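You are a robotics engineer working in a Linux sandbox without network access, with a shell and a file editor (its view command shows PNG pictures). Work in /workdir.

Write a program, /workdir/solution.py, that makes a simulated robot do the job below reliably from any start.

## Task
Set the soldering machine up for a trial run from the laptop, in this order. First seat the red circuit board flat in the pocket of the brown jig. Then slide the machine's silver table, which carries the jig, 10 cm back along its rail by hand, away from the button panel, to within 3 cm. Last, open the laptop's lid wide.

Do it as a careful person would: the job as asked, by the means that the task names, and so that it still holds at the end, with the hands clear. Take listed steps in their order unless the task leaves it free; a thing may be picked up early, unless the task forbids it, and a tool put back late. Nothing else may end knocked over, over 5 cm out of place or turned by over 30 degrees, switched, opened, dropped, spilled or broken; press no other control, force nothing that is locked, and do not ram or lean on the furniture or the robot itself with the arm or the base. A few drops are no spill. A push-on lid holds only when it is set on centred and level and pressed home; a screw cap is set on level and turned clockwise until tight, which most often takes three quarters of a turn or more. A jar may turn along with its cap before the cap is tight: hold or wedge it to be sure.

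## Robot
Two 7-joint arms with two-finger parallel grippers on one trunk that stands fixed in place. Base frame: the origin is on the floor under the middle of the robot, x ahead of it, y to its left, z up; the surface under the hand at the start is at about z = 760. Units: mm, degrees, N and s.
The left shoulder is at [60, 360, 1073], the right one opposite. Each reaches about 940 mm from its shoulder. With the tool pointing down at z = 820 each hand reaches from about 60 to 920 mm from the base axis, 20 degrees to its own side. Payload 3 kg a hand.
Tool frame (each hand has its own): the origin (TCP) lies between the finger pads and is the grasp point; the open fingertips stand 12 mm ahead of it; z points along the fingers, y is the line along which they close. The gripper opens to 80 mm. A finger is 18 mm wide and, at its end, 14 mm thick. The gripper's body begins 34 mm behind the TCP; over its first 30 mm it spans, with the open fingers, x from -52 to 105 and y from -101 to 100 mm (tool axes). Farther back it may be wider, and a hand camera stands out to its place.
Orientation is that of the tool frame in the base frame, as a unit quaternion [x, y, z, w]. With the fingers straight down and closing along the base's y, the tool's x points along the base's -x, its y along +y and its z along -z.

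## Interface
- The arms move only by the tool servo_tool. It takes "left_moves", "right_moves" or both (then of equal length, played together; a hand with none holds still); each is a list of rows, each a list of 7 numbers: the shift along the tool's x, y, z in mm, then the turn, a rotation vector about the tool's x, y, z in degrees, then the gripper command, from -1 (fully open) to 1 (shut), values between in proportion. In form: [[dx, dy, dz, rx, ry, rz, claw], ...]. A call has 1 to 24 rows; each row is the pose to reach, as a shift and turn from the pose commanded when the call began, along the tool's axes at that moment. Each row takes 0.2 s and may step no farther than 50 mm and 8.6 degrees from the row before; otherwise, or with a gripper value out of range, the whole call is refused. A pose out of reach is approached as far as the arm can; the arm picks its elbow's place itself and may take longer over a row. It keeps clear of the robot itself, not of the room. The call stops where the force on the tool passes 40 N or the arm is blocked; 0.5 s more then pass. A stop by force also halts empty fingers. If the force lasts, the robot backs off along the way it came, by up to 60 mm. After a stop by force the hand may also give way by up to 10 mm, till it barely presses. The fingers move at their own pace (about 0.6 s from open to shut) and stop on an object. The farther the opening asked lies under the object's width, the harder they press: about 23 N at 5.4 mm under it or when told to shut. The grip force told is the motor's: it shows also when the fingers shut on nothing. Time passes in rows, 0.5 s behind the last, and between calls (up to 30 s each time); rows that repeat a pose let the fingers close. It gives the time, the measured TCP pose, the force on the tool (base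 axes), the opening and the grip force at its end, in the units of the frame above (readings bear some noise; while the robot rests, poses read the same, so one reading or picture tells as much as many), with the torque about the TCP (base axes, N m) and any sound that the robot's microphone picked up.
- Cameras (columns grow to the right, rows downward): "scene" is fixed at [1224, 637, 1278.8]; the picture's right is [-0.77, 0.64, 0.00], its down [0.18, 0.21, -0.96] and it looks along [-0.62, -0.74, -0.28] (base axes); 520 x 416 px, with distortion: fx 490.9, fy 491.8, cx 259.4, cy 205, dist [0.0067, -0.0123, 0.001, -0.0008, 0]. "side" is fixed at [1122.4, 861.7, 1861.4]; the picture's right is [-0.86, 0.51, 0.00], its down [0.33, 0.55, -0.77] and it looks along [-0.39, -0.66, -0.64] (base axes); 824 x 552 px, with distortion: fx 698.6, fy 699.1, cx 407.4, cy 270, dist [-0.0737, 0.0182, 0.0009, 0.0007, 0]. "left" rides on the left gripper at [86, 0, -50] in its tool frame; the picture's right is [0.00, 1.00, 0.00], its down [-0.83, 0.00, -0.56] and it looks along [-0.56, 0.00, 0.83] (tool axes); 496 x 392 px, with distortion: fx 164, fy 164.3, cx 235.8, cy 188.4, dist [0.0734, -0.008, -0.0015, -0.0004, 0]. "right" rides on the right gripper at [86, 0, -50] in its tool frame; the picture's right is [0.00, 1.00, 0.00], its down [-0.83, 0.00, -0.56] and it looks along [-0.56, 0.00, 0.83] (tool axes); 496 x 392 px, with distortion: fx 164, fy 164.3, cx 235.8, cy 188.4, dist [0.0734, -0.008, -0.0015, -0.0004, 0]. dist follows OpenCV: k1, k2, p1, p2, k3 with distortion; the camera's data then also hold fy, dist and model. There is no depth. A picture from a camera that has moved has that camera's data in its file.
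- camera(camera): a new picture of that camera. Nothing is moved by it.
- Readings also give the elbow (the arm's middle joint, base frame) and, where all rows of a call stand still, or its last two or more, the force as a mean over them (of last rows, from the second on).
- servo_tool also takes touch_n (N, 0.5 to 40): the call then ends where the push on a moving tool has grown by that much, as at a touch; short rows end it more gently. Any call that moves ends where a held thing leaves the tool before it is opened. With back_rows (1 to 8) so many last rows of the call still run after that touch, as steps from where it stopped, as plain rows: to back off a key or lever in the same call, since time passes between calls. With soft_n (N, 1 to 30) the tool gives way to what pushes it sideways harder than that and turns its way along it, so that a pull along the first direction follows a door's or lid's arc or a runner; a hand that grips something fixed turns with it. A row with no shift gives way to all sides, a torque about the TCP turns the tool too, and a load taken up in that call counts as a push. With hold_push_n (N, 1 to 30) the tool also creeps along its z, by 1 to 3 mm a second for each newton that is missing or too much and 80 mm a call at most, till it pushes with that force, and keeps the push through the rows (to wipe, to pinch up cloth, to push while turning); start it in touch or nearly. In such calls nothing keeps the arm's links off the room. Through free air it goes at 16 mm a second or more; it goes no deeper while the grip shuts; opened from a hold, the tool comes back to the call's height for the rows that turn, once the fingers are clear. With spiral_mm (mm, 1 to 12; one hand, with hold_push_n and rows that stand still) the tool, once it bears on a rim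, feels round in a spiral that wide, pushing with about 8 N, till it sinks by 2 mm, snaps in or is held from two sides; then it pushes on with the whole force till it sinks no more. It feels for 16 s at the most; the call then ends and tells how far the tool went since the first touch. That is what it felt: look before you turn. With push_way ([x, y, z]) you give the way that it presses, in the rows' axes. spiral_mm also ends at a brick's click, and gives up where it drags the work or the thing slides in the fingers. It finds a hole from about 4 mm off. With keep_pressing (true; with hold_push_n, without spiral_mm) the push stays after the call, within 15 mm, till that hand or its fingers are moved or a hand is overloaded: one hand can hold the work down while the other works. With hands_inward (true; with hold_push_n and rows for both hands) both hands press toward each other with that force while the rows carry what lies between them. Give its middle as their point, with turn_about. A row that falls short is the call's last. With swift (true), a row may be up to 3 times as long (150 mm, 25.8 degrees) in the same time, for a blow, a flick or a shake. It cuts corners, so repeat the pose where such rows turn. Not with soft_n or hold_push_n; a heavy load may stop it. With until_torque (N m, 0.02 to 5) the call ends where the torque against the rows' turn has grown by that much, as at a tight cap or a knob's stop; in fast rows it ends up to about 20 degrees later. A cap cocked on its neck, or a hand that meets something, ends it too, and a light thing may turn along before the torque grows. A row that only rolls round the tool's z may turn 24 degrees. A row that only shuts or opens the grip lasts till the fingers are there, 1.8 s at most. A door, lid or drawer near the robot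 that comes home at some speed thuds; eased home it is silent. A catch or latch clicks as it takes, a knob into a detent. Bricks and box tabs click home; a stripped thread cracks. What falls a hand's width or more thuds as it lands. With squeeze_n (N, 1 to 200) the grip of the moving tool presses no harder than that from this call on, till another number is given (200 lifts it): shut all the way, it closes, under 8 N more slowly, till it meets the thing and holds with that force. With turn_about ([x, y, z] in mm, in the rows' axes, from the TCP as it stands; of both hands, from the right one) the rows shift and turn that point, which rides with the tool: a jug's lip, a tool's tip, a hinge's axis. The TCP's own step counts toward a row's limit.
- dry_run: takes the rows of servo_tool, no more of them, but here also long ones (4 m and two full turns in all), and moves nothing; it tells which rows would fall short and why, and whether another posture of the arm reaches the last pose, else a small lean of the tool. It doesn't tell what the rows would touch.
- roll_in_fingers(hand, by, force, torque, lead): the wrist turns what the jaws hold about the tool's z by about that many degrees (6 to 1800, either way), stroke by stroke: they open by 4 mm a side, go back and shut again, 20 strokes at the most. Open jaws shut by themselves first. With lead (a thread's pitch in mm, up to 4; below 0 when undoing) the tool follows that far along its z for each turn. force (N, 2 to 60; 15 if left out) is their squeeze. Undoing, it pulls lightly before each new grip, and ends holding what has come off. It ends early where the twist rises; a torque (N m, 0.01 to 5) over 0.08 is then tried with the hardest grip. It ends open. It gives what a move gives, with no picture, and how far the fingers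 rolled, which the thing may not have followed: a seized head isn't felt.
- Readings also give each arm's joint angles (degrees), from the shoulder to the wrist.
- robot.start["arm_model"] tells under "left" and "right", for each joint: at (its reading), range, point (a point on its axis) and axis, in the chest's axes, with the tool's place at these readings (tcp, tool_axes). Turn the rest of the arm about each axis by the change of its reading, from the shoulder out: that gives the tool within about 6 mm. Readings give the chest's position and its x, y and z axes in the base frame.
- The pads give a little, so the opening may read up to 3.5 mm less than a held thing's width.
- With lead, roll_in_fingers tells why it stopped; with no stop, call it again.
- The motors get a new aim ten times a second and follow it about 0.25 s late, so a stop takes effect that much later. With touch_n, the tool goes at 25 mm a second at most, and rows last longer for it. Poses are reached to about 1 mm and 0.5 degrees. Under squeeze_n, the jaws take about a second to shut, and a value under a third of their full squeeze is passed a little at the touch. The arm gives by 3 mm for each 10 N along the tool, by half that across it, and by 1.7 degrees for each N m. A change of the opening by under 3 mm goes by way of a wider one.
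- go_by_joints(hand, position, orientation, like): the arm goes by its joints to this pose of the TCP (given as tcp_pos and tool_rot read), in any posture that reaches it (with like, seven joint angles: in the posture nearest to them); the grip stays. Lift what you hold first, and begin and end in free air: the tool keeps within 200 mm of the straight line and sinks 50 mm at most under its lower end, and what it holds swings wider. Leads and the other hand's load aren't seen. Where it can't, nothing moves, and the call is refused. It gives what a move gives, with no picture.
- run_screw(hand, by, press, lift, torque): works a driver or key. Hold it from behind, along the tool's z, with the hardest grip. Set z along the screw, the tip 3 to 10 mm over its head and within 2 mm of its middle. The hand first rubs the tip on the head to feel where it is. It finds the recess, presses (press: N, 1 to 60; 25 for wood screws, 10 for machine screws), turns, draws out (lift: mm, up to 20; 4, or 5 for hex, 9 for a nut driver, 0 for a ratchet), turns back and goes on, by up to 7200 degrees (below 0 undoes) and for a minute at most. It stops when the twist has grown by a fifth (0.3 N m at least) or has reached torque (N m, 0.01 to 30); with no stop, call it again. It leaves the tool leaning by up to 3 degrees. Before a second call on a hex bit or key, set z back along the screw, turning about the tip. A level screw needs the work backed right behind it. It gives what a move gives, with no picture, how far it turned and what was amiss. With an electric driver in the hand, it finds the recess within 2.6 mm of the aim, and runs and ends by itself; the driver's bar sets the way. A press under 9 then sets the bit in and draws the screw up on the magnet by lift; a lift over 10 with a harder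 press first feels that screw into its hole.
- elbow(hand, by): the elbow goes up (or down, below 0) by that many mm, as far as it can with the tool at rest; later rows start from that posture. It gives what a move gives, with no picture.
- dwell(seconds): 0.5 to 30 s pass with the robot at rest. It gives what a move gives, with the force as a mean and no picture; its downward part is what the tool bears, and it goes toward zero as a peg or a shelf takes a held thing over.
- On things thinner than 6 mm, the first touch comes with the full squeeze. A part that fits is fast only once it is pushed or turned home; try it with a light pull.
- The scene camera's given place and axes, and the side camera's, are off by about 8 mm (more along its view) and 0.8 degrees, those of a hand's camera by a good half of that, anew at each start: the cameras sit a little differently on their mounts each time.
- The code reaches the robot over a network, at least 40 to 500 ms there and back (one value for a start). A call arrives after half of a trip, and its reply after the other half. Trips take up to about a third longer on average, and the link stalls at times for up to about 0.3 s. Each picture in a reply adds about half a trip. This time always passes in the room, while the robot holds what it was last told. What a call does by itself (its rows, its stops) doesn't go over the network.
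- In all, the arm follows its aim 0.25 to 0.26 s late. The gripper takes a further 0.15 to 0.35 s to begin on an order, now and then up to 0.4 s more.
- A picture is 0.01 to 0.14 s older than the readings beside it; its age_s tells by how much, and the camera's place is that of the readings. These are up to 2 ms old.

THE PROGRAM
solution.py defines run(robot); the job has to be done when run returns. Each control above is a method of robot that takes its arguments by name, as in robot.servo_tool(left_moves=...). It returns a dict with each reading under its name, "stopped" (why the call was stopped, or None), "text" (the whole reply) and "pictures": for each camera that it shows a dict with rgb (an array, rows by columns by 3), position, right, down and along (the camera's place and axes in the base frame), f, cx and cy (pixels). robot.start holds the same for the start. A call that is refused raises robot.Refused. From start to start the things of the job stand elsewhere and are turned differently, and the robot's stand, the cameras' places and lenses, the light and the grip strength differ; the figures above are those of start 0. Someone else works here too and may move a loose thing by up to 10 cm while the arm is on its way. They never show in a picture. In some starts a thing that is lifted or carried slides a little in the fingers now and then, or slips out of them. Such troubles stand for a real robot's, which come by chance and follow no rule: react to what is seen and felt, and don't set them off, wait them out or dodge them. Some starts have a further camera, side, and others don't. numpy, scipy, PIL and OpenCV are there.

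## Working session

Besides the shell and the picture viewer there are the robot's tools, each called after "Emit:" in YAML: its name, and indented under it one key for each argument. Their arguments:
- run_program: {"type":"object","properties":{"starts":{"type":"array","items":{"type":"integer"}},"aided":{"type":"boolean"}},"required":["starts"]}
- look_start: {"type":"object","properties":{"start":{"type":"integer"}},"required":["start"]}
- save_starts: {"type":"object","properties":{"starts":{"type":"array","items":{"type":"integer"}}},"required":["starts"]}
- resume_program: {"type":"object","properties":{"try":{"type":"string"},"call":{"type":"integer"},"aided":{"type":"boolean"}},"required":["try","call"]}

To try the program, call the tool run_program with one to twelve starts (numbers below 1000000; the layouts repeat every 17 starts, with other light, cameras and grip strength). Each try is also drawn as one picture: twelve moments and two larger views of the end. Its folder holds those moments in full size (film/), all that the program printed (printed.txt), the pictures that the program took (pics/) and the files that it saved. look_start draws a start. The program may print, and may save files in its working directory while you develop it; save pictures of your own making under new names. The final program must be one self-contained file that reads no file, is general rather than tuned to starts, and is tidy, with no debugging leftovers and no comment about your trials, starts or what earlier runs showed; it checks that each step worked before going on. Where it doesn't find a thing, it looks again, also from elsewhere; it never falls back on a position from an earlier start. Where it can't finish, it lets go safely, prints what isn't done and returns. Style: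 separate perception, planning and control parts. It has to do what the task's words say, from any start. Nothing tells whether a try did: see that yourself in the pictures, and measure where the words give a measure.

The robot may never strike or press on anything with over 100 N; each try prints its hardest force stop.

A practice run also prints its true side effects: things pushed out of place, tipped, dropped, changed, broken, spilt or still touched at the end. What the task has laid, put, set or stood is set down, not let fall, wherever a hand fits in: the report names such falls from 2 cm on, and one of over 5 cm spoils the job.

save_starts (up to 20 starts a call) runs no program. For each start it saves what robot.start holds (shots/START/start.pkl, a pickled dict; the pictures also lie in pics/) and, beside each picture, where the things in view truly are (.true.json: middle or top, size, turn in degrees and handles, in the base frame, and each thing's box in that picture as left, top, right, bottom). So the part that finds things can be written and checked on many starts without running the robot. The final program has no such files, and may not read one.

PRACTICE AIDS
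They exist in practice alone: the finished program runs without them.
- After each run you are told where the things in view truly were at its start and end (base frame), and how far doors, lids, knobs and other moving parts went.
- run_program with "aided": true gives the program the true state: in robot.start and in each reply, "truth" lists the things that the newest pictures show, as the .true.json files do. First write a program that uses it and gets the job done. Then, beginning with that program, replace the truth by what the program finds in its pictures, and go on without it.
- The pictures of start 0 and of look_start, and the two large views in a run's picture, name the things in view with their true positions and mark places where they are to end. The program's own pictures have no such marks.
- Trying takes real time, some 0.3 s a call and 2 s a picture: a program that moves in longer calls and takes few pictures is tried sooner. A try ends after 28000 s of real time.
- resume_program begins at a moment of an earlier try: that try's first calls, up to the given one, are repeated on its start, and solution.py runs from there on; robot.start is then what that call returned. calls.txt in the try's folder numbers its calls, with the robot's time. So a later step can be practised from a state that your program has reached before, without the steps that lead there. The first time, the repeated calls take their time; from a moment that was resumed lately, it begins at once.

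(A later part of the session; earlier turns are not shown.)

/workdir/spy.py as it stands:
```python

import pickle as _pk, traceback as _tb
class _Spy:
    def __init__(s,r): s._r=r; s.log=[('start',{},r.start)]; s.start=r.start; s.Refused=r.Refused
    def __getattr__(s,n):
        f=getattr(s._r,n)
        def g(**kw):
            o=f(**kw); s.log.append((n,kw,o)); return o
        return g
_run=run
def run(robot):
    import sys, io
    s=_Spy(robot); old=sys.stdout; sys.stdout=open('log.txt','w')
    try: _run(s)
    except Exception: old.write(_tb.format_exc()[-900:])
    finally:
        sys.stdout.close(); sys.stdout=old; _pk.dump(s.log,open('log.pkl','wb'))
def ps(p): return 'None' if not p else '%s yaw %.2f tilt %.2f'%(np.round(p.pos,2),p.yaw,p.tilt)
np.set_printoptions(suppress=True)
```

Emit:
run_program:
  starts: [219,220,221,222,223,224,225,226,227,228]

```text
start 219: the program ran to its end; ended at 177 s after 111 calls; force stops 0; side effects: none; picture: runs/031_start219/film.png
truly, at the start (base frame, mm): circuit board middle [240.0, 25.0, 766.0], turned 89.0 degrees; jig pocket top [780.0, 270.0, 960.0], turned -90.0 degrees; sliding table middle [854.0, 250.0, 929.0], slid to -0.0 (shut 0.0, open 380.0); laptop lid middle [802.0, -265.0, 791.0], turned to -0.0 degrees (shut 0.0, open 135.0); board jig middle [780.0, 270.0, 956.0], turned -90.0 degrees; green cycle button middle [695.0, 212.0, 844.0], slid to -0.0 (shut 0.0, open 3.0); rubber stamp middle [515.0, -300.0, 794.0], turned -85.0 degrees; soldering station switch middle [689.0, 613.0, 964.0], turned to -12.0 degrees (shut -12.0, open 12.0)
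truly, at the end (base frame, mm): circuit board middle [879.0, 270.0, 966.0], turned 90.0 degrees; jig pocket top [879.0, 270.0, 960.0], turned -90.0 degrees; sliding table middle [953.0, 250.0, 929.0], slid to 99.3 (shut 0.0, open 380.0); laptop lid middle [964.0, -324.0, 872.0], turned to 128.2 degrees (shut 0.0, open 135.0); tester lid middle [360.0, -460.0, 843.0], turned to -0.0 degrees (shut 0.0, open 105.0); circuit board middle [435.0, 242.0, 769.0], turned -91.0 degrees; pen middle [550.0, 370.0, 765.0], turned -8.0 degrees; yellow reset button middle [695.0, 211.0, 812.0], slid to -0.0 (shut 0.0, open 3.0); ink pad middle [535.0, -405.0, 766.0], turned -88.0 degrees; test button middle [343.0, -556.0, 813.0], slid to -0.0 (shut 0.0, open 3.0); board tester middle [365.0, -500.0, 803.0], turned -90.0 degrees; circuit board middle [440.0, 518.0, 769.0], turned -90.0 degrees; blue board tray middle [435.0, 150.0, 766.0], turned -90.0 degrees; charger lead middle [583.0, -607.0, 767.0]; rubber stamp middle [515.0, -300.0, 794.0], turned -85.0 degrees; board jig middle [879.0, 270.0, 956.0], turned -90.0 degrees
truly, parts that move: sliding table slides from 0 (shut) to 380 (open) mm: -0 at the start, -0 to 99.3 on the way, 99.3 at the end; laptop lid turns from 0 (shut) to 135 (open) degrees: -0 at the start, -0 to 128.2 on the way, 128.2 at the end; green cycle button slides from 0 (shut) to 3 (open) mm: -0 at the start, -0 to -0 on the way, -0 at the end; soldering station switch turns from -12 (shut) to 12 (open) degrees: -12 at the start, -12 to -12 on the way, -12 at the end; tester lid turns from 0 (shut) to 105 (open) degrees: -0 at the start, -0 to -0 on the way, -0 at the end; test button slides from 0 (shut) to 3 (open) mm: -0 at the start, -0 to -0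 on the way, -0 at the end; white out button slides from 0 (shut) to 3 (open) mm: -0 at the start, -0 to -0 on the way, -0 at the end; yellow reset button slides from 0 (shut) to 3 (open) mm: -0 at the start, -0 to -0 on the way, -0 at the end
Done: the board is seated, the table is slid back and the laptop is open.

start 220: the program ran to its end; ended at 163 s after 97 calls; force stops 0; side effects: none; picture: runs/031_start220/film.png
truly, at the start (base frame, mm): circuit board middle [293.0, -72.0, 766.0], turned -137.0 degrees; jig pocket top [780.0, 220.0, 960.0], turned -90.0 degrees; sliding table middle [854.0, 200.0, 929.0], slid to -0.0 (shut 0.0, open 380.0); laptop lid middle [802.0, -315.0, 791.0], turned to -0.0 degrees (shut 0.0, open 135.0); board jig middle [780.0, 220.0, 956.0], turned -90.0 degrees; green cycle button middle [695.0, 162.0, 844.0], slid to -0.0 (shut 0.0, open 3.0); blue in button middle [695.0, 187.0, 844.0], slid to -0.0 (shut 0.0, open 3.0); circuit board middle [535.0, 143.0, 769.0], turned -91.0 degrees; rubber stamp middle [515.0, -350.0, 794.0], turned -85.0 degrees; tester lid middle [360.0, -510.0, 843.0], turned to -0.0 degrees (shut 0.0, open 105.0)
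truly, at the end (base frame, mm): circuit board middle [880.0, 220.0, 966.0], turned -90.0 degrees; jig pocket top [880.0, 220.0, 960.0], turned -90.0 degrees; sliding table middle [953.0, 200.0, 929.0], slid to 100.0 (shut 0.0, open 380.0); laptop lid middle [963.0, -374.0, 872.0], turned to 127.9 degrees (shut 0.0, open 135.0); tester lid middle [360.0, -510.0, 843.0], turned to -0.0 degrees (shut 0.0, open 105.0); pen middle [550.0, 320.0, 765.0], turned -8.0 degrees; circuit board middle [540.0, 419.0, 769.0], turned -90.0 degrees; green cycle button middle [695.0, 162.0, 844.0], slid to -0.0 (shut 0.0, open 3.0); ink pad middle [535.0, -455.0, 766.0], turned -88.0 degrees; rubber stamp middle [515.0, -350.0, 794.0], turned -85.0 degrees; circuit board middle [540.0, 511.0, 769.0], turned -92.0 degrees; white out button middle [695.0, 187.0, 812.0], slid to -0.0 (shut 0.0, open 3.0); circuit board middle [535.0, 143.0, 769.0], turned -91.0 degrees; black board tray middle [540.0, 511.0, 766.0], turned -90.0 degrees; board tester middle [365.0, -550.0, 803.0], turned -90.0 degrees; yellow reset button middle [695.0, 161.0, 812.0], slid to -0.0 (shut 0.0, open 3.0)
truly, parts that move: sliding table slides from 0 (shut) to 380 (open) mm: -0 at the start, -0 to 100 on the way, 100 at the end; laptop lid turns from 0 (shut) to 135 (open) degrees: -0 at the start, -0 to 127.9 on the way, 127.9 at the end; green cycle button slides from 0 (shut) to 3 (open) mm: -0 at the start, -0 to -0 on the way, -0 at the end; blue in button slides from 0 (shut) to 3 (open) mm: -0 at the start, -0 to -0 on the way, -0 at the end; tester lid turns from 0 (shut) to 105 (open) degrees: -0 at the start, -0 to -0 on the way, -0 at the end; test button slides from 0 (shut) to 3 (open) mm: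 -0 at the start, -0 to -0 on the way, -0 at the end; soldering station switch turns from -12 (shut) to 12 (open) degrees: -12 at the start, -12 to -12 on the way, -12 at the end; white out button slides from 0 (shut) to 3 (open) mm: -0 at the start, -0 to -0 on the way, -0 at the end
Done: the board is seated, the table is slid back and the laptop is open.

start 221: the program ran to its end; ended at 232 s after 148 calls; force stops 0; side effects: none; picture: runs/031_start221/film.png
truly, at the start (base frame, mm): circuit board middle [265.0, 26.0, 766.0], turned 71.0 degrees; jig pocket top [780.0, 270.0, 960.0], turned -90.0 degrees; sliding table middle [854.0, 250.0, 929.0], slid to -0.0 (shut 0.0, open 380.0); laptop lid middle [802.0, -265.0, 791.0], turned to -0.0 degrees (shut 0.0, open 135.0); board jig middle [780.0, 270.0, 956.0], turned -90.0 degrees; green cycle button middle [695.0, 212.0, 844.0], slid to -0.0 (shut 0.0, open 3.0); blue in button middle [695.0, 237.0, 844.0], slid to -0.0 (shut 0.0, open 3.0)
truly, at the end (base frame, mm): circuit board middle [880.0, 270.0, 966.0], turned 90.0 degrees; jig pocket top [880.0, 270.0, 960.0], turned -90.0 degrees; sliding table middle [954.0, 250.0, 929.0], slid to 100.2 (shut 0.0, open 380.0); laptop lid middle [963.0, -324.0, 873.0], turned to 127.7 degrees (shut 0.0, open 135.0); tester lid middle [360.0, -460.0, 843.0], turned to -0.0 degrees (shut 0.0, open 105.0); pen middle [550.0, 370.0, 765.0], turned -8.0 degrees; circuit board middle [535.0, 214.0, 769.0], turned -91.0 degrees; circuit board middle [540.0, 490.0, 769.0], turned -90.0 degrees; yellow reset button middle [695.0, 211.0, 812.0], slid to -0.0 (shut 0.0, open 3.0); ink pad middle [535.0, -405.0, 766.0], turned -88.0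 degrees; test button middle [343.0, -556.0, 813.0], slid to -0.0 (shut 0.0, open 3.0); board tester middle [365.0, -500.0, 803.0], turned -90.0 degrees; charger lead middle [583.0, -607.0, 767.0]; rubber stamp middle [515.0, -300.0, 794.0], turned -85.0 degrees; blue board tray middle [535.0, 122.0, 766.0], turned -90.0 degrees; board tester cord middle [591.0, -646.0, 767.0]
truly, parts that move: sliding table slides from 0 (shut) to 380 (open) mm: -0 at the start, -0 to 100.2 on the way, 100.2 at the end; laptop lid turns from 0 (shut) to 135 (open) degrees: -0 at the start, -0 to 127.7 on the way, 127.7 at the end; green cycle button slides from 0 (shut) to 3 (open) mm: -0 at the start, -0 to -0 on the way, -0 at the end; blue in button slides from 0 (shut) to 3 (open) mm: -0 at the start, -0 to -0 on the way, -0 at the end; tester lid turns from 0 (shut) to 105 (open) degrees: -0 at the start, -0 to -0 on the way, -0 at the end; test button slides from 0 (shut) to 3 (open) mm: -0 at the start, -0 to -0 on the way, -0 at the end; white out button slides from 0 (shut) to 3 (open) mm: -0 at the start, -0 to -0 on the way, -0 at the end; yellow reset button slides from 0 (shut) to 3 (open) mm: -0 at the start, -0 to -0 on the way, -0 at the end
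Done: the board is seated, the table is slid back and the laptop is open.

start 222: the program ran to its end; ended at 161 s after 103 calls; force stops 1, the hardest at 40 N; side effects: none; picture: runs/031_start222/film.png
truly, at the start (base frame, mm): circuit board middle [371.0, 11.0, 766.0], turned -168.0 degrees; jig pocket top [780.0, 170.0, 960.0], turned -90.0 degrees; sliding table middle [853.0, 150.0, 929.0], slid to -0.0 (shut 0.0, open 380.0); laptop lid middle [802.0, -365.0, 791.0], turned to -0.0 degrees (shut 0.0, open 135.0); board jig middle [780.0, 170.0, 956.0], turned -90.0 degrees; soldering station switch middle [689.0, 513.0, 964.0], turned to -12.0 degrees (shut -12.0, open 12.0); blue in button middle [695.0, 137.0, 844.0], slid to -0.0 (shut 0.0, open 3.0); green cycle button middle [695.0, 112.0, 844.0], slid to -0.0 (shut 0.0, open 3.0)
truly, at the end (base frame, mm): circuit board middle [880.0, 169.0, 966.0], turned -90.0 degrees; jig pocket top [880.0, 170.0, 960.0], turned -90.0 degrees; sliding table middle [953.0, 150.0, 929.0], slid to 99.3 (shut 0.0, open 380.0); laptop lid middle [964.0, -424.0, 872.0], turned to 128.6 degrees (shut 0.0, open 135.0); tester lid middle [360.0, -560.0, 843.0], turned to -0.0 degrees (shut 0.0, open 105.0); circuit board middle [489.0, 418.0, 769.0], turned -90.0 degrees; pen middle [550.0, 270.0, 765.0], turned -8.0 degrees; rubber stamp middle [515.0, -400.0, 794.0], turned -85.0 degrees; ink pad middle [535.0, -505.0, 766.0], turned -88.0 degrees; blue in button middle [695.0, 137.0, 844.0], slid to -0.0 (shut 0.0, open 3.0); circuit board middle [489.0, 510.0, 769.0], turned -92.0 degrees; circuit board middle [484.0, 142.0, 769.0], turned -91.0 degrees; black board tray middle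 [489.0, 510.0, 766.0], turned -90.0 degrees; green cycle button middle [695.0, 112.0, 844.0], slid to -0.0 (shut 0.0, open 3.0); board tester middle [365.0, -600.0, 803.0], turned -90.0 degrees; white out button middle [695.0, 137.0, 812.0], slid to -0.0 (shut 0.0, open 3.0)
truly, parts that move: sliding table slides from 0 (shut) to 380 (open) mm: -0 at the start, -0 to 99.3 on the way, 99.3 at the end; laptop lid turns from 0 (shut) to 135 (open) degrees: -0 at the start, -0 to 128.6 on the way, 128.6 at the end; soldering station switch turns from -12 (shut) to 12 (open) degrees: -12 at the start, -12 to -12 on the way, -12 at the end; blue in button slides from 0 (shut) to 3 (open) mm: -0 at the start, -0 to -0 on the way, -0 at the end; green cycle button slides from 0 (shut) to 3 (open) mm: -0 at the start, -0 to -0 on the way, -0 at the end; tester lid turns from 0 (shut) to 105 (open) degrees: -0 at the start, -0 to -0 on the way, -0 at the end; table power switch turns from -12 (shut) to 12 (open) degrees: 12 at the start, 12 to 12 on the way, 12 at the end; splash guard turns from 0 (shut) to 105 (open) degrees: -0 at the start, -0 to -0 on the way, -0 at the end
Done: the board is seated, the table is slid back and the laptop is open.

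start 223: the program ran to its end; ended at 176 s after 94 calls; force stops 0; side effects: none; picture: runs/031_start223/film.png
truly, at the start (base frame, mm): circuit board middle [294.0, 24.0, 766.0], turned 165.0 degrees; jig pocket top [780.0, 170.0, 960.0], turned -90.0 degrees; sliding table middle [853.0, 150.0, 929.0], slid to -0.0 (shut 0.0, open 380.0); laptop lid middle [802.0, -365.0, 791.0], turned to -0.0 degrees (shut 0.0, open 135.0); board jig middle [780.0, 170.0, 956.0], turned -90.0 degrees; green cycle button middle [695.0, 112.0, 844.0], slid to -0.0 (shut 0.0, open 3.0); soldering station switch middle [689.0, 513.0, 964.0], turned to -12.0 degrees (shut -12.0, open 12.0); circuit board middle [535.0, 93.0, 769.0], turned -91.0 degrees; pen middle [550.0, 270.0, 765.0], turned -8.0 degrees
truly, at the end (base frame, mm): circuit board middle [881.0, 168.0, 966.0], turned -90.0 degrees; jig pocket top [881.0, 168.0, 960.0], turned -90.0 degrees; sliding table middle [954.0, 150.0, 929.0], slid to 100.7 (shut 0.0, open 380.0); laptop lid middle [963.0, -424.0, 872.0], turned to 128.0 degrees (shut 0.0, open 135.0); circuit board middle [540.0, 369.0, 769.0], turned -90.0 degrees; tester lid middle [360.0, -560.0, 843.0], turned to -0.0 degrees (shut 0.0, open 105.0); pen middle [550.0, 270.0, 765.0], turned -8.0 degrees; circuit board middle [540.0, 461.0, 769.0], turned -92.0 degrees; rubber stamp middle [515.0, -400.0, 794.0], turned -85.0 degrees; black board tray middle [540.0, 461.0, 766.0], turned -90.0 degrees; ink pad middle [535.0, -505.0, 766.0], turned -88.0 degrees; blue in button middle [695.0, 137.0, 844.0], slid to -0.0 (shut 0.0, open 3.0); green cycle button middle [695.0, 112.0, 844.0], slid to -0.0 (shut 0.0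, open 3.0); board tester middle [365.0, -600.0, 803.0], turned -90.0 degrees; white out button middle [695.0, 137.0, 812.0], slid to -0.0 (shut 0.0, open 3.0); circuit board middle [540.0, 553.0, 769.0], turned -89.0 degrees
truly, parts that move: sliding table slides from 0 (shut) to 380 (open) mm: -0 at the start, -0 to 100.7 on the way, 100.7 at the end; laptop lid turns from 0 (shut) to 135 (open) degrees: -0 at the start, -0 to 128 on the way, 128 at the end; green cycle button slides from 0 (shut) to 3 (open) mm: -0 at the start, -0 to -0 on the way, -0 at the end; soldering station switch turns from -12 (shut) to 12 (open) degrees: -12 at the start, -12 to -12 on the way, -12 at the end; tester lid turns from 0 (shut) to 105 (open) degrees: -0 at the start, -0 to -0 on the way, -0 at the end; blue in button slides from 0 (shut) to 3 (open) mm: -0 at the start, -0 to -0 on the way, -0 at the end; white out button slides from 0 (shut) to 3 (open) mm: -0 at the start, -0 to -0 on the way, -0 at the end; yellow reset button slides from 0 (shut) to 3 (open) mm: -0 at the start, -0 to -0 on the way, -0 at the end
Done: the board is seated, the table is slid back and the laptop is open.

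start 224: the program ran to its end; ended at 147 s after 97 calls; force stops 0; side effects: none; picture: runs/031_start224/film.png
truly, at the start (base frame, mm): circuit board middle [385.0, 29.0, 766.0], turned -140.0 degrees; jig pocket top [780.0, 320.0, 960.0], turned -90.0 degrees; sliding table middle [853.0, 300.0, 929.0], slid to -0.0 (shut 0.0, open 380.0); laptop lid middle [802.0, -215.0, 791.0], turned to -0.0 degrees (shut 0.0, open 135.0); board jig middle [780.0, 320.0, 956.0], turned -90.0 degrees; rubber stamp middle [515.0, -250.0, 794.0], turned -85.0 degrees; blue in button middle [694.0, 287.0, 844.0], slid to -0.0 (shut 0.0, open 3.0); green cycle button middle [694.0, 262.0, 844.0], slid to -0.0 (shut 0.0, open 3.0); ink pad middle [535.0, -355.0, 766.0], turned -88.0 degrees; tester lid middle [361.0, -410.0, 843.0], turned to -0.0 degrees (shut 0.0, open 105.0)
truly, at the end (base frame, mm): circuit board middle [880.0, 320.0, 966.0], turned -90.0 degrees; jig pocket top [880.0, 320.0, 960.0], turned -90.0 degrees; sliding table middle [953.0, 300.0, 929.0], slid to 99.6 (shut 0.0, open 380.0); laptop lid middle [964.0, -274.0, 872.0], turned to 128.3 degrees (shut 0.0, open 135.0); circuit board middle [535.0, 341.0, 769.0], turned -91.0 degrees; tester lid middle [361.0, -410.0, 843.0], turned to -0.0 degrees (shut 0.0, open 105.0); blue board tray middle [535.0, 249.0, 766.0], turned -90.0 degrees; pen middle [550.0, 420.0, 765.0], turned -8.0 degrees; test button middle [343.0, -506.0, 813.0], slid to -0.0 (shut 0.0, open 3.0); charger lead middle [583.0, -557.0, 767.0]; board tester plug middle [723.0, -655.0, 830.0], turned -90.0 degrees; board tester middle [365.0, -450.0, 803.0], turned -90.0 degrees; board tester cord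 middle [591.0, -596.0, 767.0]; ink pad middle [535.0, -355.0, 766.0], turned -88.0 degrees; board jig middle [880.0, 320.0, 956.0], turned -90.0 degrees
truly, parts that move: sliding table slides from 0 (shut) to 380 (open) mm: -0 at the start, -0 to 99.6 on the way, 99.6 at the end; laptop lid turns from 0 (shut) to 135 (open) degrees: -0 at the start, -0 to 128.3 on the way, 128.3 at the end; blue in button slides from 0 (shut) to 3 (open) mm: -0 at the start, -0 to -0 on the way, -0 at the end; green cycle button slides from 0 (shut) to 3 (open) mm: -0 at the start, -0 to -0 on the way, -0 at the end; tester lid turns from 0 (shut) to 105 (open) degrees: -0 at the start, -0 to -0 on the way, -0 at the end; test button slides from 0 (shut) to 3 (open) mm: -0 at the start, -0 to -0 on the way, -0 at the end; yellow reset button slides from 0 (shut) to 3 (open) mm: -0 at the start, -0 to -0 on the way, -0 at the end; white out button slides from 0 (shut) to 3 (open) mm: -0 at the start, -0 to -0 on the way, -0 at the end
Done: the board is seated, the table is slid back and the laptop is open.

start 225: the program ran to its end; ended at 169 s after 111 calls; force stops 0; side effects: none; picture: runs/031_start225/film.png
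truly, at the start (base frame, mm): circuit board middle [420.0, -52.0, 766.0], turned 176.0 degrees; jig pocket top [780.0, 320.0, 960.0], turned -90.0 degrees; sliding table middle [854.0, 300.0, 929.0], slid to -0.0 (shut 0.0, open 380.0); laptop lid middle [802.0, -215.0, 791.0], turned to -0.0 degrees (shut 0.0, open 135.0); board jig middle [780.0, 320.0, 956.0], turned -90.0 degrees; green cycle button middle [695.0, 262.0, 844.0], slid to -0.0 (shut 0.0, open 3.0); blue in button middle [695.0, 287.0, 844.0], slid to -0.0 (shut 0.0, open 3.0)
truly, at the end (base frame, mm): circuit board middle [882.0, 320.0, 966.0], turned -90.0 degrees; jig pocket top [882.0, 321.0, 960.0], turned -90.0 degrees; sliding table middle [954.0, 300.0, 929.0], slid to 100.1 (shut 0.0, open 380.0); laptop lid middle [963.0, -274.0, 873.0], turned to 127.6 degrees (shut 0.0, open 135.0); tester lid middle [360.0, -410.0, 843.0], turned to -0.0 degrees (shut 0.0, open 105.0); circuit board middle [535.0, 228.0, 769.0], turned -91.0 degrees; pen middle [550.0, 420.0, 765.0], turned -8.0 degrees; test button middle [343.0, -506.0, 813.0], slid to -0.0 (shut 0.0, open 3.0); circuit board middle [540.0, 504.0, 769.0], turned -90.0 degrees; charger lead middle [583.0, -557.0, 767.0]; board tester middle [365.0, -450.0, 803.0], turned -90.0 degrees; board tester plug middle [723.0, -655.0, 830.0], turned -90.0 degrees; board tester cord middle [591.0, -596.0, 767.0]; ink pad middle [535.0, -355.0, 766.0], turned -88.0 degrees; blue board tray middle [535.0, 136.0, 766.0], turned -90.0 degrees; board jig middle [882.0, 321.0, 956.0], turned -90.0 degrees
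truly, parts that move: sliding table slides from 0 (shut) to 380 (open) mm: -0 at the start, -0 to 100.1 on the way, 100.1 at the end; laptop lid turns from 0 (shut) to 135 (open) degrees: -0 at the start, -0 to 127.6 on the way, 127.6 at the end; green cycle button slides from 0 (shut) to 3 (open) mm: -0 at the start, -0 to -0 on the way, -0 at the end; blue in button slides from 0 (shut) to 3 (open) mm: -0 at the start, -0 to -0 on the way, -0 at the end; tester lid turns from 0 (shut) to 105 (open) degrees: -0 at the start, -0 to -0 on the way, -0 at the end; test button slides from 0 (shut) to 3 (open) mm: -0 at the start, -0 to -0 on the way, -0 at the end; yellow reset button slides from 0 (shut) to 3 (open) mm: -0 at the start, -0 to -0 on the way, -0 at the end; white out button slides from 0 (shut) to 3 (open) mm: -0 at the start, -0 to -0 on the way, -0 at the end
Done: the board is seated, the table is slid back and the laptop is open.

start 226: the program ran to its end; ended at 150 s after 102 calls; force stops 0; side effects: none; picture: runs/031_start226/film.png
truly, at the start (base frame, mm): circuit board middle [291.0, -223.0, 766.0], turned -162.0 degrees; jig pocket top [780.0, 170.0, 960.0], turned -90.0 degrees; sliding table middle [853.0, 150.0, 929.0], slid to -0.0 (shut 0.0, open 380.0); laptop lid middle [802.0, -365.0, 791.0], turned to -0.0 degrees (shut 0.0, open 135.0); board jig middle [780.0, 170.0, 956.0], turned -90.0 degrees; blue in button middle [694.0, 137.0, 844.0], slid to -0.0 (shut 0.0, open 3.0); green cycle button middle [694.0, 112.0, 844.0], slid to -0.0 (shut 0.0, open 3.0); white out button middle [694.0, 137.0, 812.0], slid to -0.0 (shut 0.0, open 3.0); yellow reset button middle [694.0, 111.0, 812.0], slid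 to -0.0 (shut 0.0, open 3.0); rubber stamp middle [515.0, -400.0, 794.0], turned -85.0 degrees; job card middle [530.0, -260.0, 761.0], turned -93.0 degrees; soldering station switch middle [689.0, 513.0, 964.0], turned to -12.0 degrees (shut -12.0, open 12.0); red emergency stop middle [681.0, -102.0, 822.0], slid to 0.0 (shut 0.0, open 6.0); circuit board middle [535.0, 77.0, 769.0], turned -91.0 degrees
truly, at the end (base frame, mm): circuit board middle [879.0, 170.0, 966.0], turned -90.0 degrees; jig pocket top [879.0, 170.0, 960.0], turned -90.0 degrees; sliding table middle [953.0, 150.0, 929.0], slid to 99.5 (shut 0.0, open 380.0); laptop lid middle [963.0, -424.0, 872.0], turned to 128.0 degrees (shut 0.0, open 135.0); circuit board middle [540.0, 353.0, 769.0], turned -90.0 degrees; tester lid middle [361.0, -560.0, 843.0], turned to -0.0 degrees (shut 0.0, open 105.0); pen middle [550.0, 270.0, 765.0], turned -8.0 degrees; circuit board middle [540.0, 445.0, 769.0], turned -92.0 degrees; rubber stamp middle [515.0, -400.0, 794.0], turned -85.0 degrees; black board tray middle [540.0, 445.0, 766.0], turned -90.0 degrees; ink pad middle [535.0, -505.0, 766.0], turned -88.0 degrees; blue in button middle [694.0, 137.0, 844.0], slid to -0.0 (shut 0.0, open 3.0); green cycle button middle [694.0, 112.0, 844.0], slid to -0.0 (shut 0.0, open 3.0); circuit board middle [540.0, 537.0, 769.0], turned -88.0 degrees; board tester middle [365.0, -600.0, 803.0], turned -90.0 degrees; white out button middle [694.0, 137.0, 812.0], slid to -0.0 (shut 0.0, open 3.0)
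truly, parts that move: sliding table slides from 0 (shut) to 380 (open) mm: -0 at the start, -0 to 99.5 on the way, 99.5 at the end; laptop lid turns from 0 (shut) to 135 (open) degrees: -0 at the start, -0 to 128 on the way, 128 at the end; blue in button slides from 0 (shut) to 3 (open) mm: -0 at the start, -0 to -0 on the way, -0 at the end; green cycle button slides from 0 (shut) to 3 (open) mm: -0 at the start, -0 to -0 on the way, -0 at the end; white out button slides from 0 (shut) to 3 (open) mm: -0 at the start, -0 to -0 on the way, -0 at the end; yellow reset button slides from 0 (shut) to 3 (open) mm: -0 at the start, -0 to -0 on the way, -0 at the end; soldering station switch turns from -12 (shut) to 12 (open) degrees: -12 at the start, -12 to -12 on the way, -12 at the end; red emergency stop slides from 0 (shut) to 6 (open) mm: 0 at the start, 0 to 0 on the way, 0 at the end
Done: the board is seated, the table is slid back and the laptop is open.

start 227: the program ran to its end; ended at 164 s after 93 calls; force stops 0; side effects: none; picture: runs/031_start227/film.png
truly, at the start (base frame, mm): circuit board middle [446.0, -65.0, 766.0], turned -102.0 degrees; jig pocket top [780.0, 220.0, 960.0], turned -90.0 degrees; sliding table middle [854.0, 200.0, 929.0], slid to -0.0 (shut 0.0, open 380.0); laptop lid middle [802.0, -315.0, 791.0], turned to -0.0 degrees (shut 0.0, open 135.0); rubber stamp middle [515.0, -350.0, 794.0], turned -85.0 degrees; job card middle [530.0, -210.0, 761.0], turned -93.0 degrees; red emergency stop middle [681.0, -52.0, 822.0], slid to 0.0 (shut 0.0, open 6.0); table power switch middle [695.0, -23.0, 816.0], turned to 12.0 degrees (shut -12.0, open 12.0)
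truly, at the end (base frame, mm): circuit board middle [880.0, 220.0, 966.0], turned -90.0 degrees; jig pocket top [880.0, 220.0, 960.0], turned -90.0 degrees; sliding table middle [954.0, 200.0, 929.0], slid to 100.0 (shut 0.0, open 380.0); laptop lid middle [964.0, -374.0, 872.0], turned to 128.6 degrees (shut 0.0, open 135.0); tester lid middle [360.0, -510.0, 843.0], turned to -0.0 degrees (shut 0.0, open 105.0); pen middle [550.0, 320.0, 765.0], turned -8.0 degrees; circuit board middle [535.0, 243.0, 769.0], turned -91.0 degrees; ink pad middle [535.0, -455.0, 766.0], turned -88.0 degrees; green cycle button middle [695.0, 162.0, 844.0], slid to -0.0 (shut 0.0, open 3.0); rubber stamp middle [515.0, -350.0, 794.0], turned -85.0 degrees; board tester middle [365.0, -550.0, 803.0], turned -90.0 degrees; white out button middle [695.0, 187.0, 812.0], slid to -0.0 (shut 0.0, open 3.0); circuit board middle [540.0, 519.0, 769.0], turned -90.0 degrees; test button middle [343.0, -606.0, 813.0], slid to -0.0 (shut 0.0, open 3.0); blue board tray middle [535.0, 151.0, 766.0], turned -90.0 degrees; yellow reset button middle [695.0, 161.0, 812.0], slid to -0.0 (shut 0.0, open 3.0)
truly, parts that move: sliding table slides from 0 (shut) to 380 (open) mm: -0 at the start, -0 to 100 on the way, 100 at the end; laptop lid turns from 0 (shut) to 135 (open) degrees: -0 at the start, -0 to 128.6 on the way, 128.6 at the end; red emergency stop slides from 0 (shut) to 6 (open) mm: 0 at the start, 0 to 0 on the way, 0 at the end; table power switch turns from -12 (shut) to 12 (open) degrees: 12 at the start, 12 to 12 on the way, 12 at the end; tester lid turns from 0 (shut) to 105 (open) degrees: -0 at the start, -0 to -0 on the way, -0 at the end; test button slides from 0 (shut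) to 3 (open) mm: -0 at the start, -0 to -0 on the way, -0 at the end; blue in button slides from 0 (shut) to 3 (open) mm: -0 at the start, -0 to -0 on the way, -0 at the end; green cycle button slides from 0 (shut) to 3 (open) mm: -0 at the start, -0 to -0 on the way, -0 at the end
Done: the board is seated, the table is slid back and the laptop is open.

start 228: the program ran to its end; ended at 230 s after 149 calls; force stops 0; side effects: none; picture: runs/031_start228/film.png
truly, at the start (base frame, mm): circuit board middle [273.0, 86.0, 766.0], turned -102.0 degrees; jig pocket top [780.0, 170.0, 960.0], turned -90.0 degrees; sliding table middle [853.0, 150.0, 929.0], slid to -0.0 (shut 0.0, open 380.0); laptop lid middle [802.0, -365.0, 791.0], turned to -0.0 degrees (shut 0.0, open 135.0); board jig middle [780.0, 170.0, 956.0], turned -90.0 degrees; rubber stamp middle [515.0, -400.0, 794.0], turned -85.0 degrees; red emergency stop middle [681.0, -102.0, 822.0], slid to 0.0 (shut 0.0, open 6.0); blue in button middle [694.0, 137.0, 844.0], slid to -0.0 (shut 0.0, open 3.0); job card middle [530.0, -260.0, 761.0], turned -93.0 degrees; green cycle button middle [694.0, 112.0, 844.0], slid to -0.0 (shut 0.0, open 3.0)
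truly, at the end (base frame, mm): circuit board middle [880.0, 170.0, 966.0], turned -90.0 degrees; jig pocket top [880.0, 170.0, 960.0], turned -90.0 degrees; sliding table middle [953.0, 150.0, 929.0], slid to 99.8 (shut 0.0, open 380.0); laptop lid middle [964.0, -424.0, 872.0], turned to 128.1 degrees (shut 0.0, open 135.0); tester lid middle [361.0, -560.0, 843.0], turned to -0.0 degrees (shut 0.0, open 105.0); circuit board middle [429.0, 418.0, 769.0], turned -90.0 degrees; pen middle [550.0, 270.0, 765.0], turned -8.0 degrees; rubber stamp middle [515.0, -400.0, 794.0], turned -85.0 degrees; ink pad middle [535.0, -505.0, 766.0], turned -88.0 degrees; blue in button middle [694.0, 137.0, 844.0], slid to -0.0 (shut 0.0, open 3.0); circuit board middle [429.0, 510.0, 769.0], turned -92.0 degrees; circuit board middle [424.0, 142.0, 769.0], turned -91.0 degrees; black board tray middle [429.0, 510.0, 766.0], turned -90.0 degrees; green cycle button middle [694.0, 112.0, 844.0], slid to -0.0 (shut 0.0, open 3.0); board tester middle [365.0, -600.0, 803.0], turned -90.0 degrees; white out button middle [694.0, 137.0, 812.0], slid to -0.0 (shut 0.0, open 3.0)
truly, parts that move: sliding table slides from 0 (shut) to 380 (open) mm: -0 at the start, -0 to 99.8 on the way, 99.8 at the end; laptop lid turns from 0 (shut) to 135 (open) degrees: -0 at the start, -0 to 128.1 on the way, 128.1 at the end; red emergency stop slides from 0 (shut) to 6 (open) mm: 0 at the start, 0 to 0 on the way, 0 at the end; blue in button slides from 0 (shut) to 3 (open) mm: -0 at the start, -0 to -0 on the way, -0 at the end; green cycle button slides from 0 (shut) to 3 (open) mm: -0 at the start, -0 to -0 on the way, -0 at the end; tester lid turns from 0 (shut) to 105 (open) degrees: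 -0 at the start, -0 to -0 on the way, -0 at the end; soldering station switch turns from -12 (shut) to 12 (open) degrees: -12 at the start, -12 to -12 on the way, -12 at the end; white out button slides from 0 (shut) to 3 (open) mm: -0 at the start, -0 to -0 on the way, -0 at the end
Done: the board is seated, the table is slid back and the laptop is open.
```

```bash
cd /workdir && cat calls.py | head -30; ls runs/031_start222; for s in 219 220 221 222 223 224 225 226 227 228; do echo "== $s"; grep -n -i -E "left the tool|force|blocked|thud|go_by" runs/031_start$s/calls.txt | cut -c1-220 | head -8; done; head -5 runs/031_start222/calls.txt | cut -c1-300
```

```text
import pickle,sys,numpy as np
np.set_printoptions(suppress=True,linewidth=200)
log=pickle.load(open(sys.argv[1]+'/log.pkl','rb')); a,b=int(sys.argv[2]),int(sys.argv[3]); s=sys.argv[4] if len(sys.argv)>4 else 'left'
for k,(n,kw,o) in enumerate(log):
    if not a<=k<=b: continue
    if n=='camera':
        T=[(t['name'][:7],t.get('centre') or t.get('top'),t.get('yaw'),t.get('tilt')) for t in o.get('truth',[]) if t['name']=='board jig' or (t['name']=='circuit board' and t['size'][2]==12)]
        print(k,'cam',T)
    else:
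        m=kw.get(s+'_moves'); ex={x:y for x,y in kw.items() if 'moves' not in x}
        print(k,n[:5],len(m) if m else '',round(m[-1][6],2) if m else '',ex or '',o[s+'_tcp_pos'],'F',o[s+'_contact_force'],'gap',o[s+'_finger_gap'],o[s+'_grip_force'],(o['stopped'] or '')[:90], [l for l in o['text'].split('\n') if 'sound' in l.lower() or 'heard' in l.lower()] or '')
calls.txt
film
film.png
pics
printed.txt
solution.py
== 219
== 220
70:70 104.5 s go_by_joints
== 221
== 222
== 223
== 224
== 225
== 226
== 227
== 228
1 1.6 s servo_tool
2 2.6 s servo_tool
3 2.7 s camera
4 4.8 s servo_tool
5 4.8 s camera
```

View /workdir/runs/031_start222/film.png

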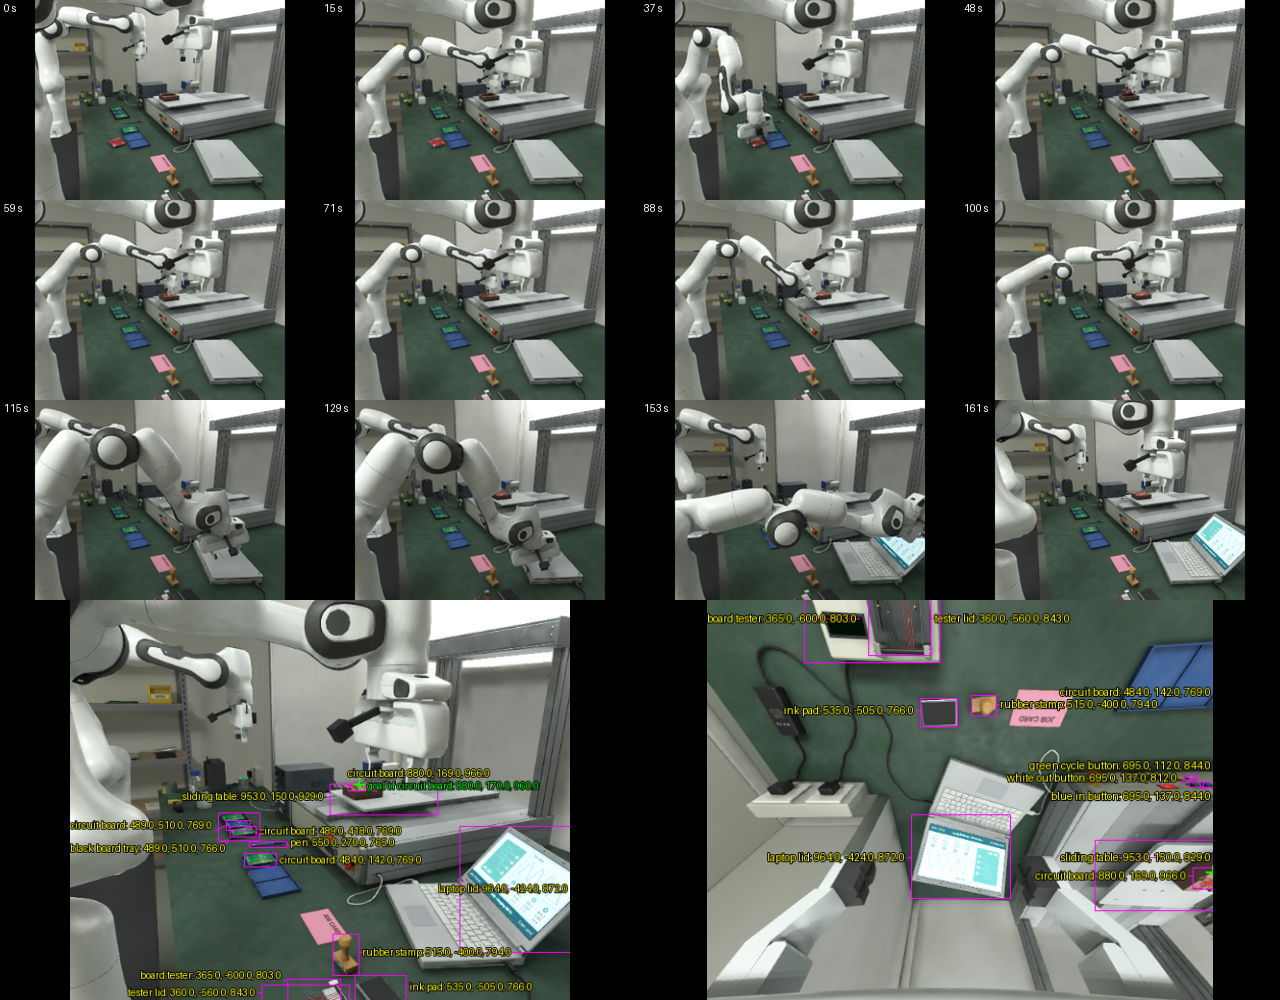

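```bash
cd /workdir && paste -sd'|' runs/031_start222/calls.txt | sed 's/servo_tool/S/g; s/camera/C/g; s/ s / /g'; echo; paste -sd'|' runs/031_start224/calls.txt | sed 's/servo_tool/S/g; s/camera/C/g; s/ s / /g'; echo; paste -sd'|' runs/031_start220/calls.txt | sed 's/servo_tool/S/g; s/camera/C/g; s/ s / /g'; cat mk.sh; cat sheet.py; cat summ.py
```

```text
1 1.6 S|2 2.6 S|3 2.7 C|4 4.8 S|5 4.8 C|6 8.0 S|7 8.1 C|8 10.3 S|9 10.3 C|10 12.6 S|11 12.6 C|12 14.7 S|13 14.7 C|14 24.3 S|15 27.5 S|16 27.6 C|17 31.3 S|18 33.0 S|19 33.3 C|20 34.8 S|21 34.9 C|22 35.1 C|23 36.7 S|24 37.7 S|25 39.2 S|26 39.3 C|27 41.1 S|28 42.5 S|29 42.6 C|30 48.1 S|31 48.2 C|32 50.4 S|33 50.5 C|34 51.9 S|35 51.9 C|36 53.5 S|37 53.6 C|38 54.8 S|39 54.9 C|40 56.3 S|41 57.5 S|42 58.5 S|43 59.5 S|44 60.4 S|45 60.5 C|46 62.3 S|47 63.2 S|48 65.4 S|49 70.2 S|50 71.1 S|51 72.7 S|52 73.7 S|53 74.7 S|54 74.7 C|55 76.4 S|56 80.2 S|57 82.6 S|58 86.7 S|59 87.9 S|60 88.9 S|61 90.4 S|62 91.6 S|63 92.9 S|64 94.6 S|65 95.3 S|66 96.2 S|67 97.1 S|68 97.1 C|69 98.1 S|70 99.0 S|71 99.8 S|72 100.6 S|73 100.7 C|74 101.7 S|75 102.5 S|76 105.7 S|77 108.3 S|78 108.3 C|79 110.8 S|80 110.9 C|81 114.7 S|82 115.6 S|83 117.6 S|84 119.2 S|85 120.8 S|86 122.7 S|87 123.7 S|88 126.7 S|89 128.5 S|90 132.7 S|91 133.8 S|92 135.4 S|93 138.0 S|94 143.4 S|95 149.0 S|96 152.7 S|97 155.0 S|98 157.8 S|99 157.8 C|100 158.8 S|101 160.9 S

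1 1.8 S|2 3.2 S|3 3.3 C|4 5.4 S|5 5.4 C|6 8.8 S|7 8.9 C|8 11.1 S|9 11.2 C|10 13.4 S|11 13.5 C|12 15.5 S|13 15.6 C|14 25.1 S|15 28.7 S|16 28.7 C|17 31.8 S|18 33.7 S|19 33.7 C|20 35.3 S|21 35.3 C|22 35.5 C|23 37.2 S|24 38.2 S|25 39.7 S|26 39.8 C|27 41.7 S|28 43.0 S|29 43.1 C|30 48.5 S|31 48.5 C|32 50.4 S|33 50.5 C|34 51.7 S|35 51.7 C|36 53.1 S|37 53.2 C|38 54.5 S|39 54.5 C|40 55.8 S|41 55.8 C|42 57.1 S|43 57.1 C|44 58.5 S|45 59.7 S|46 60.6 S|47 61.6 S|48 62.6 S|49 62.7 C|50 64.3 S|51 68.3 S|52 70.7 S|53 74.9 S|54 76.0 S|55 77.0 S|56 78.6 S|57 79.8 S|58 81.2 S|59 82.9 S|60 83.7 S|61 84.6 S|62 85.5 S|63 85.6 C|64 86.6 S|65 87.3 S|66 88.1 S|67 89.0 S|68 89.0 C|69 90.1 S|70 90.9 S|71 94.0 S|72 95.8 S|73 95.9 C|74 98.0 S|75 98.1 C|76 101.8 S|77 104.0 S|78 105.8 S|79 107.4 S|80 109.4 S|81 110.4 S|82 112.7 S|83 114.5 S|84 118.7 S|85 119.9 S|86 121.4 S|87 124.0 S|88 129.4 S|89 134.8 S|90 138.4 S|91 140.6 S|92 143.3 S|93 143.4 C|94 144.4 S|95 146.5 S

1 2.2 S|2 3.6 S|3 3.8 C|4 6.2 S|5 6.5 C|6 9.9 S|7 10.2 C|8 12.6 S|9 12.9 C|10 15.4 S|11 15.6 C|12 17.8 S|13 18.1 C|14 24.6 S|15 28.2 S|16 28.4 C|17 31.9 S|18 33.8 S|19 34.1 C|20 35.7 S|21 35.9 C|22 36.4 C|23 38.5 S|24 39.6 S|25 41.4 S|26 41.6 C|27 43.6 S|28 45.2 S|29 45.4 C|30 51.2 S|31 52.1 S|32 52.3 C|33 54.9 S|34 55.1 C|35 56.5 S|36 56.8 C|37 58.2 S|38 58.5 C|39 60.1 S|40 60.3 C|41 61.9 S|42 63.3 S|43 64.7 S|44 65.8 S|45 66.9 S|46 67.1 C|47 69.1 S|48 73.0 S|49 75.9 S|50 80.2 S|51 81.5 S|52 82.7 S|53 84.4 S|54 85.8 S|55 87.3 S|56 89.2 S|57 90.1 S|58 91.0 S|59 92.2 S|60 92.5 C|61 93.7 S|62 94.7 S|63 95.6 S|64 96.7 S|65 97.0 C|66 98.2 S|67 99.2 S|68 102.5 S|69 103.6 S|70 104.5 go_by_joints|71 105.7 S|72 107.8 S|73 108.1 C|74 110.1 S|75 110.3 C|76 114.3 S|77 116.7 S|78 118.6 S|79 120.3 S|80 122.5 S|81 123.6 S|82 126.8 S|83 128.7 S|84 133.0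 S|85 134.3 S|86 136.1 S|87 138.8 S|88 144.4 S|89 150.0 S|90 153.7 S|91 156.0 S|92 158.9 S|93 159.1 C|94 160.3 S|95 162.6 S
cat src/[a-e]_*.py spy.py $@ > solution.py
import sys,glob,cv2,numpy as np,json
run,a,b=sys.argv[1],int(sys.argv[2]),int(sys.argv[3]); cols=int(sys.argv[4]) if len(sys.argv)>4 else 6
fs=[f for f in sorted(glob.glob(f'runs/{run}/pics/*left.png')) if a<=int(f.split('/')[-1][:3])<=b]
print([(f.split('/')[-1][:3],[round(x) for x in json.load(open(f[:-3]+'json'))['position']]) for f in fs])
ims=[]
for f in fs:
    im=cv2.imread(f)[40:340,90:390]; im=cv2.resize(im,(250,250),interpolation=cv2.INTER_AREA); cv2.putText(im,f.split('/')[-1][:3],(4,16),0,0.55,(0,255,255),1); ims.append(im)
while len(ims)%cols: ims.append(ims[0]*0)
cv2.imwrite('v/a.png',np.vstack([np.hstack(ims[i:i+cols]) for i in range(0,len(ims),cols)]))
import pickle,sys,glob,numpy as np,re
for d in sorted(glob.glob(f'runs/{sys.argv[1]}_start*'),key=lambda d:int(d.split('start')[1])):
    t=open(d+'/log.txt').read().split('\n'); log=pickle.load(open(d+'/log.pkl','rb'))
    ev=[f"slip@{k}{[round(x) for x in o['left_tcp_pos']]}" for k,(n,kw,o) in enumerate(log) if 'left the tool' in (o.get('stopped') or '')]
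    g=lambda key:[l[4+len(key):].strip() for l in t if l.startswith('DBG '+key)]
    F=max(np.linalg.norm(o[s+'_contact_force']) for n,kw,o in log for s in('left','right') if s+'_contact_force' in o)
    print(d.split('/')[1],[l for l in t if l][-1][:90].split(':')[0] if 'Done' in t[-2] else t[-2],'| n',len(log),'lost',len(g('lost')),ev,'close',len(g('close')),'low',len(g('lower')),'seat',g('seat'),'blk',len(g('blocked')),'ang',[a.split()[0] for a in g('angle')],'F',round(F))
```

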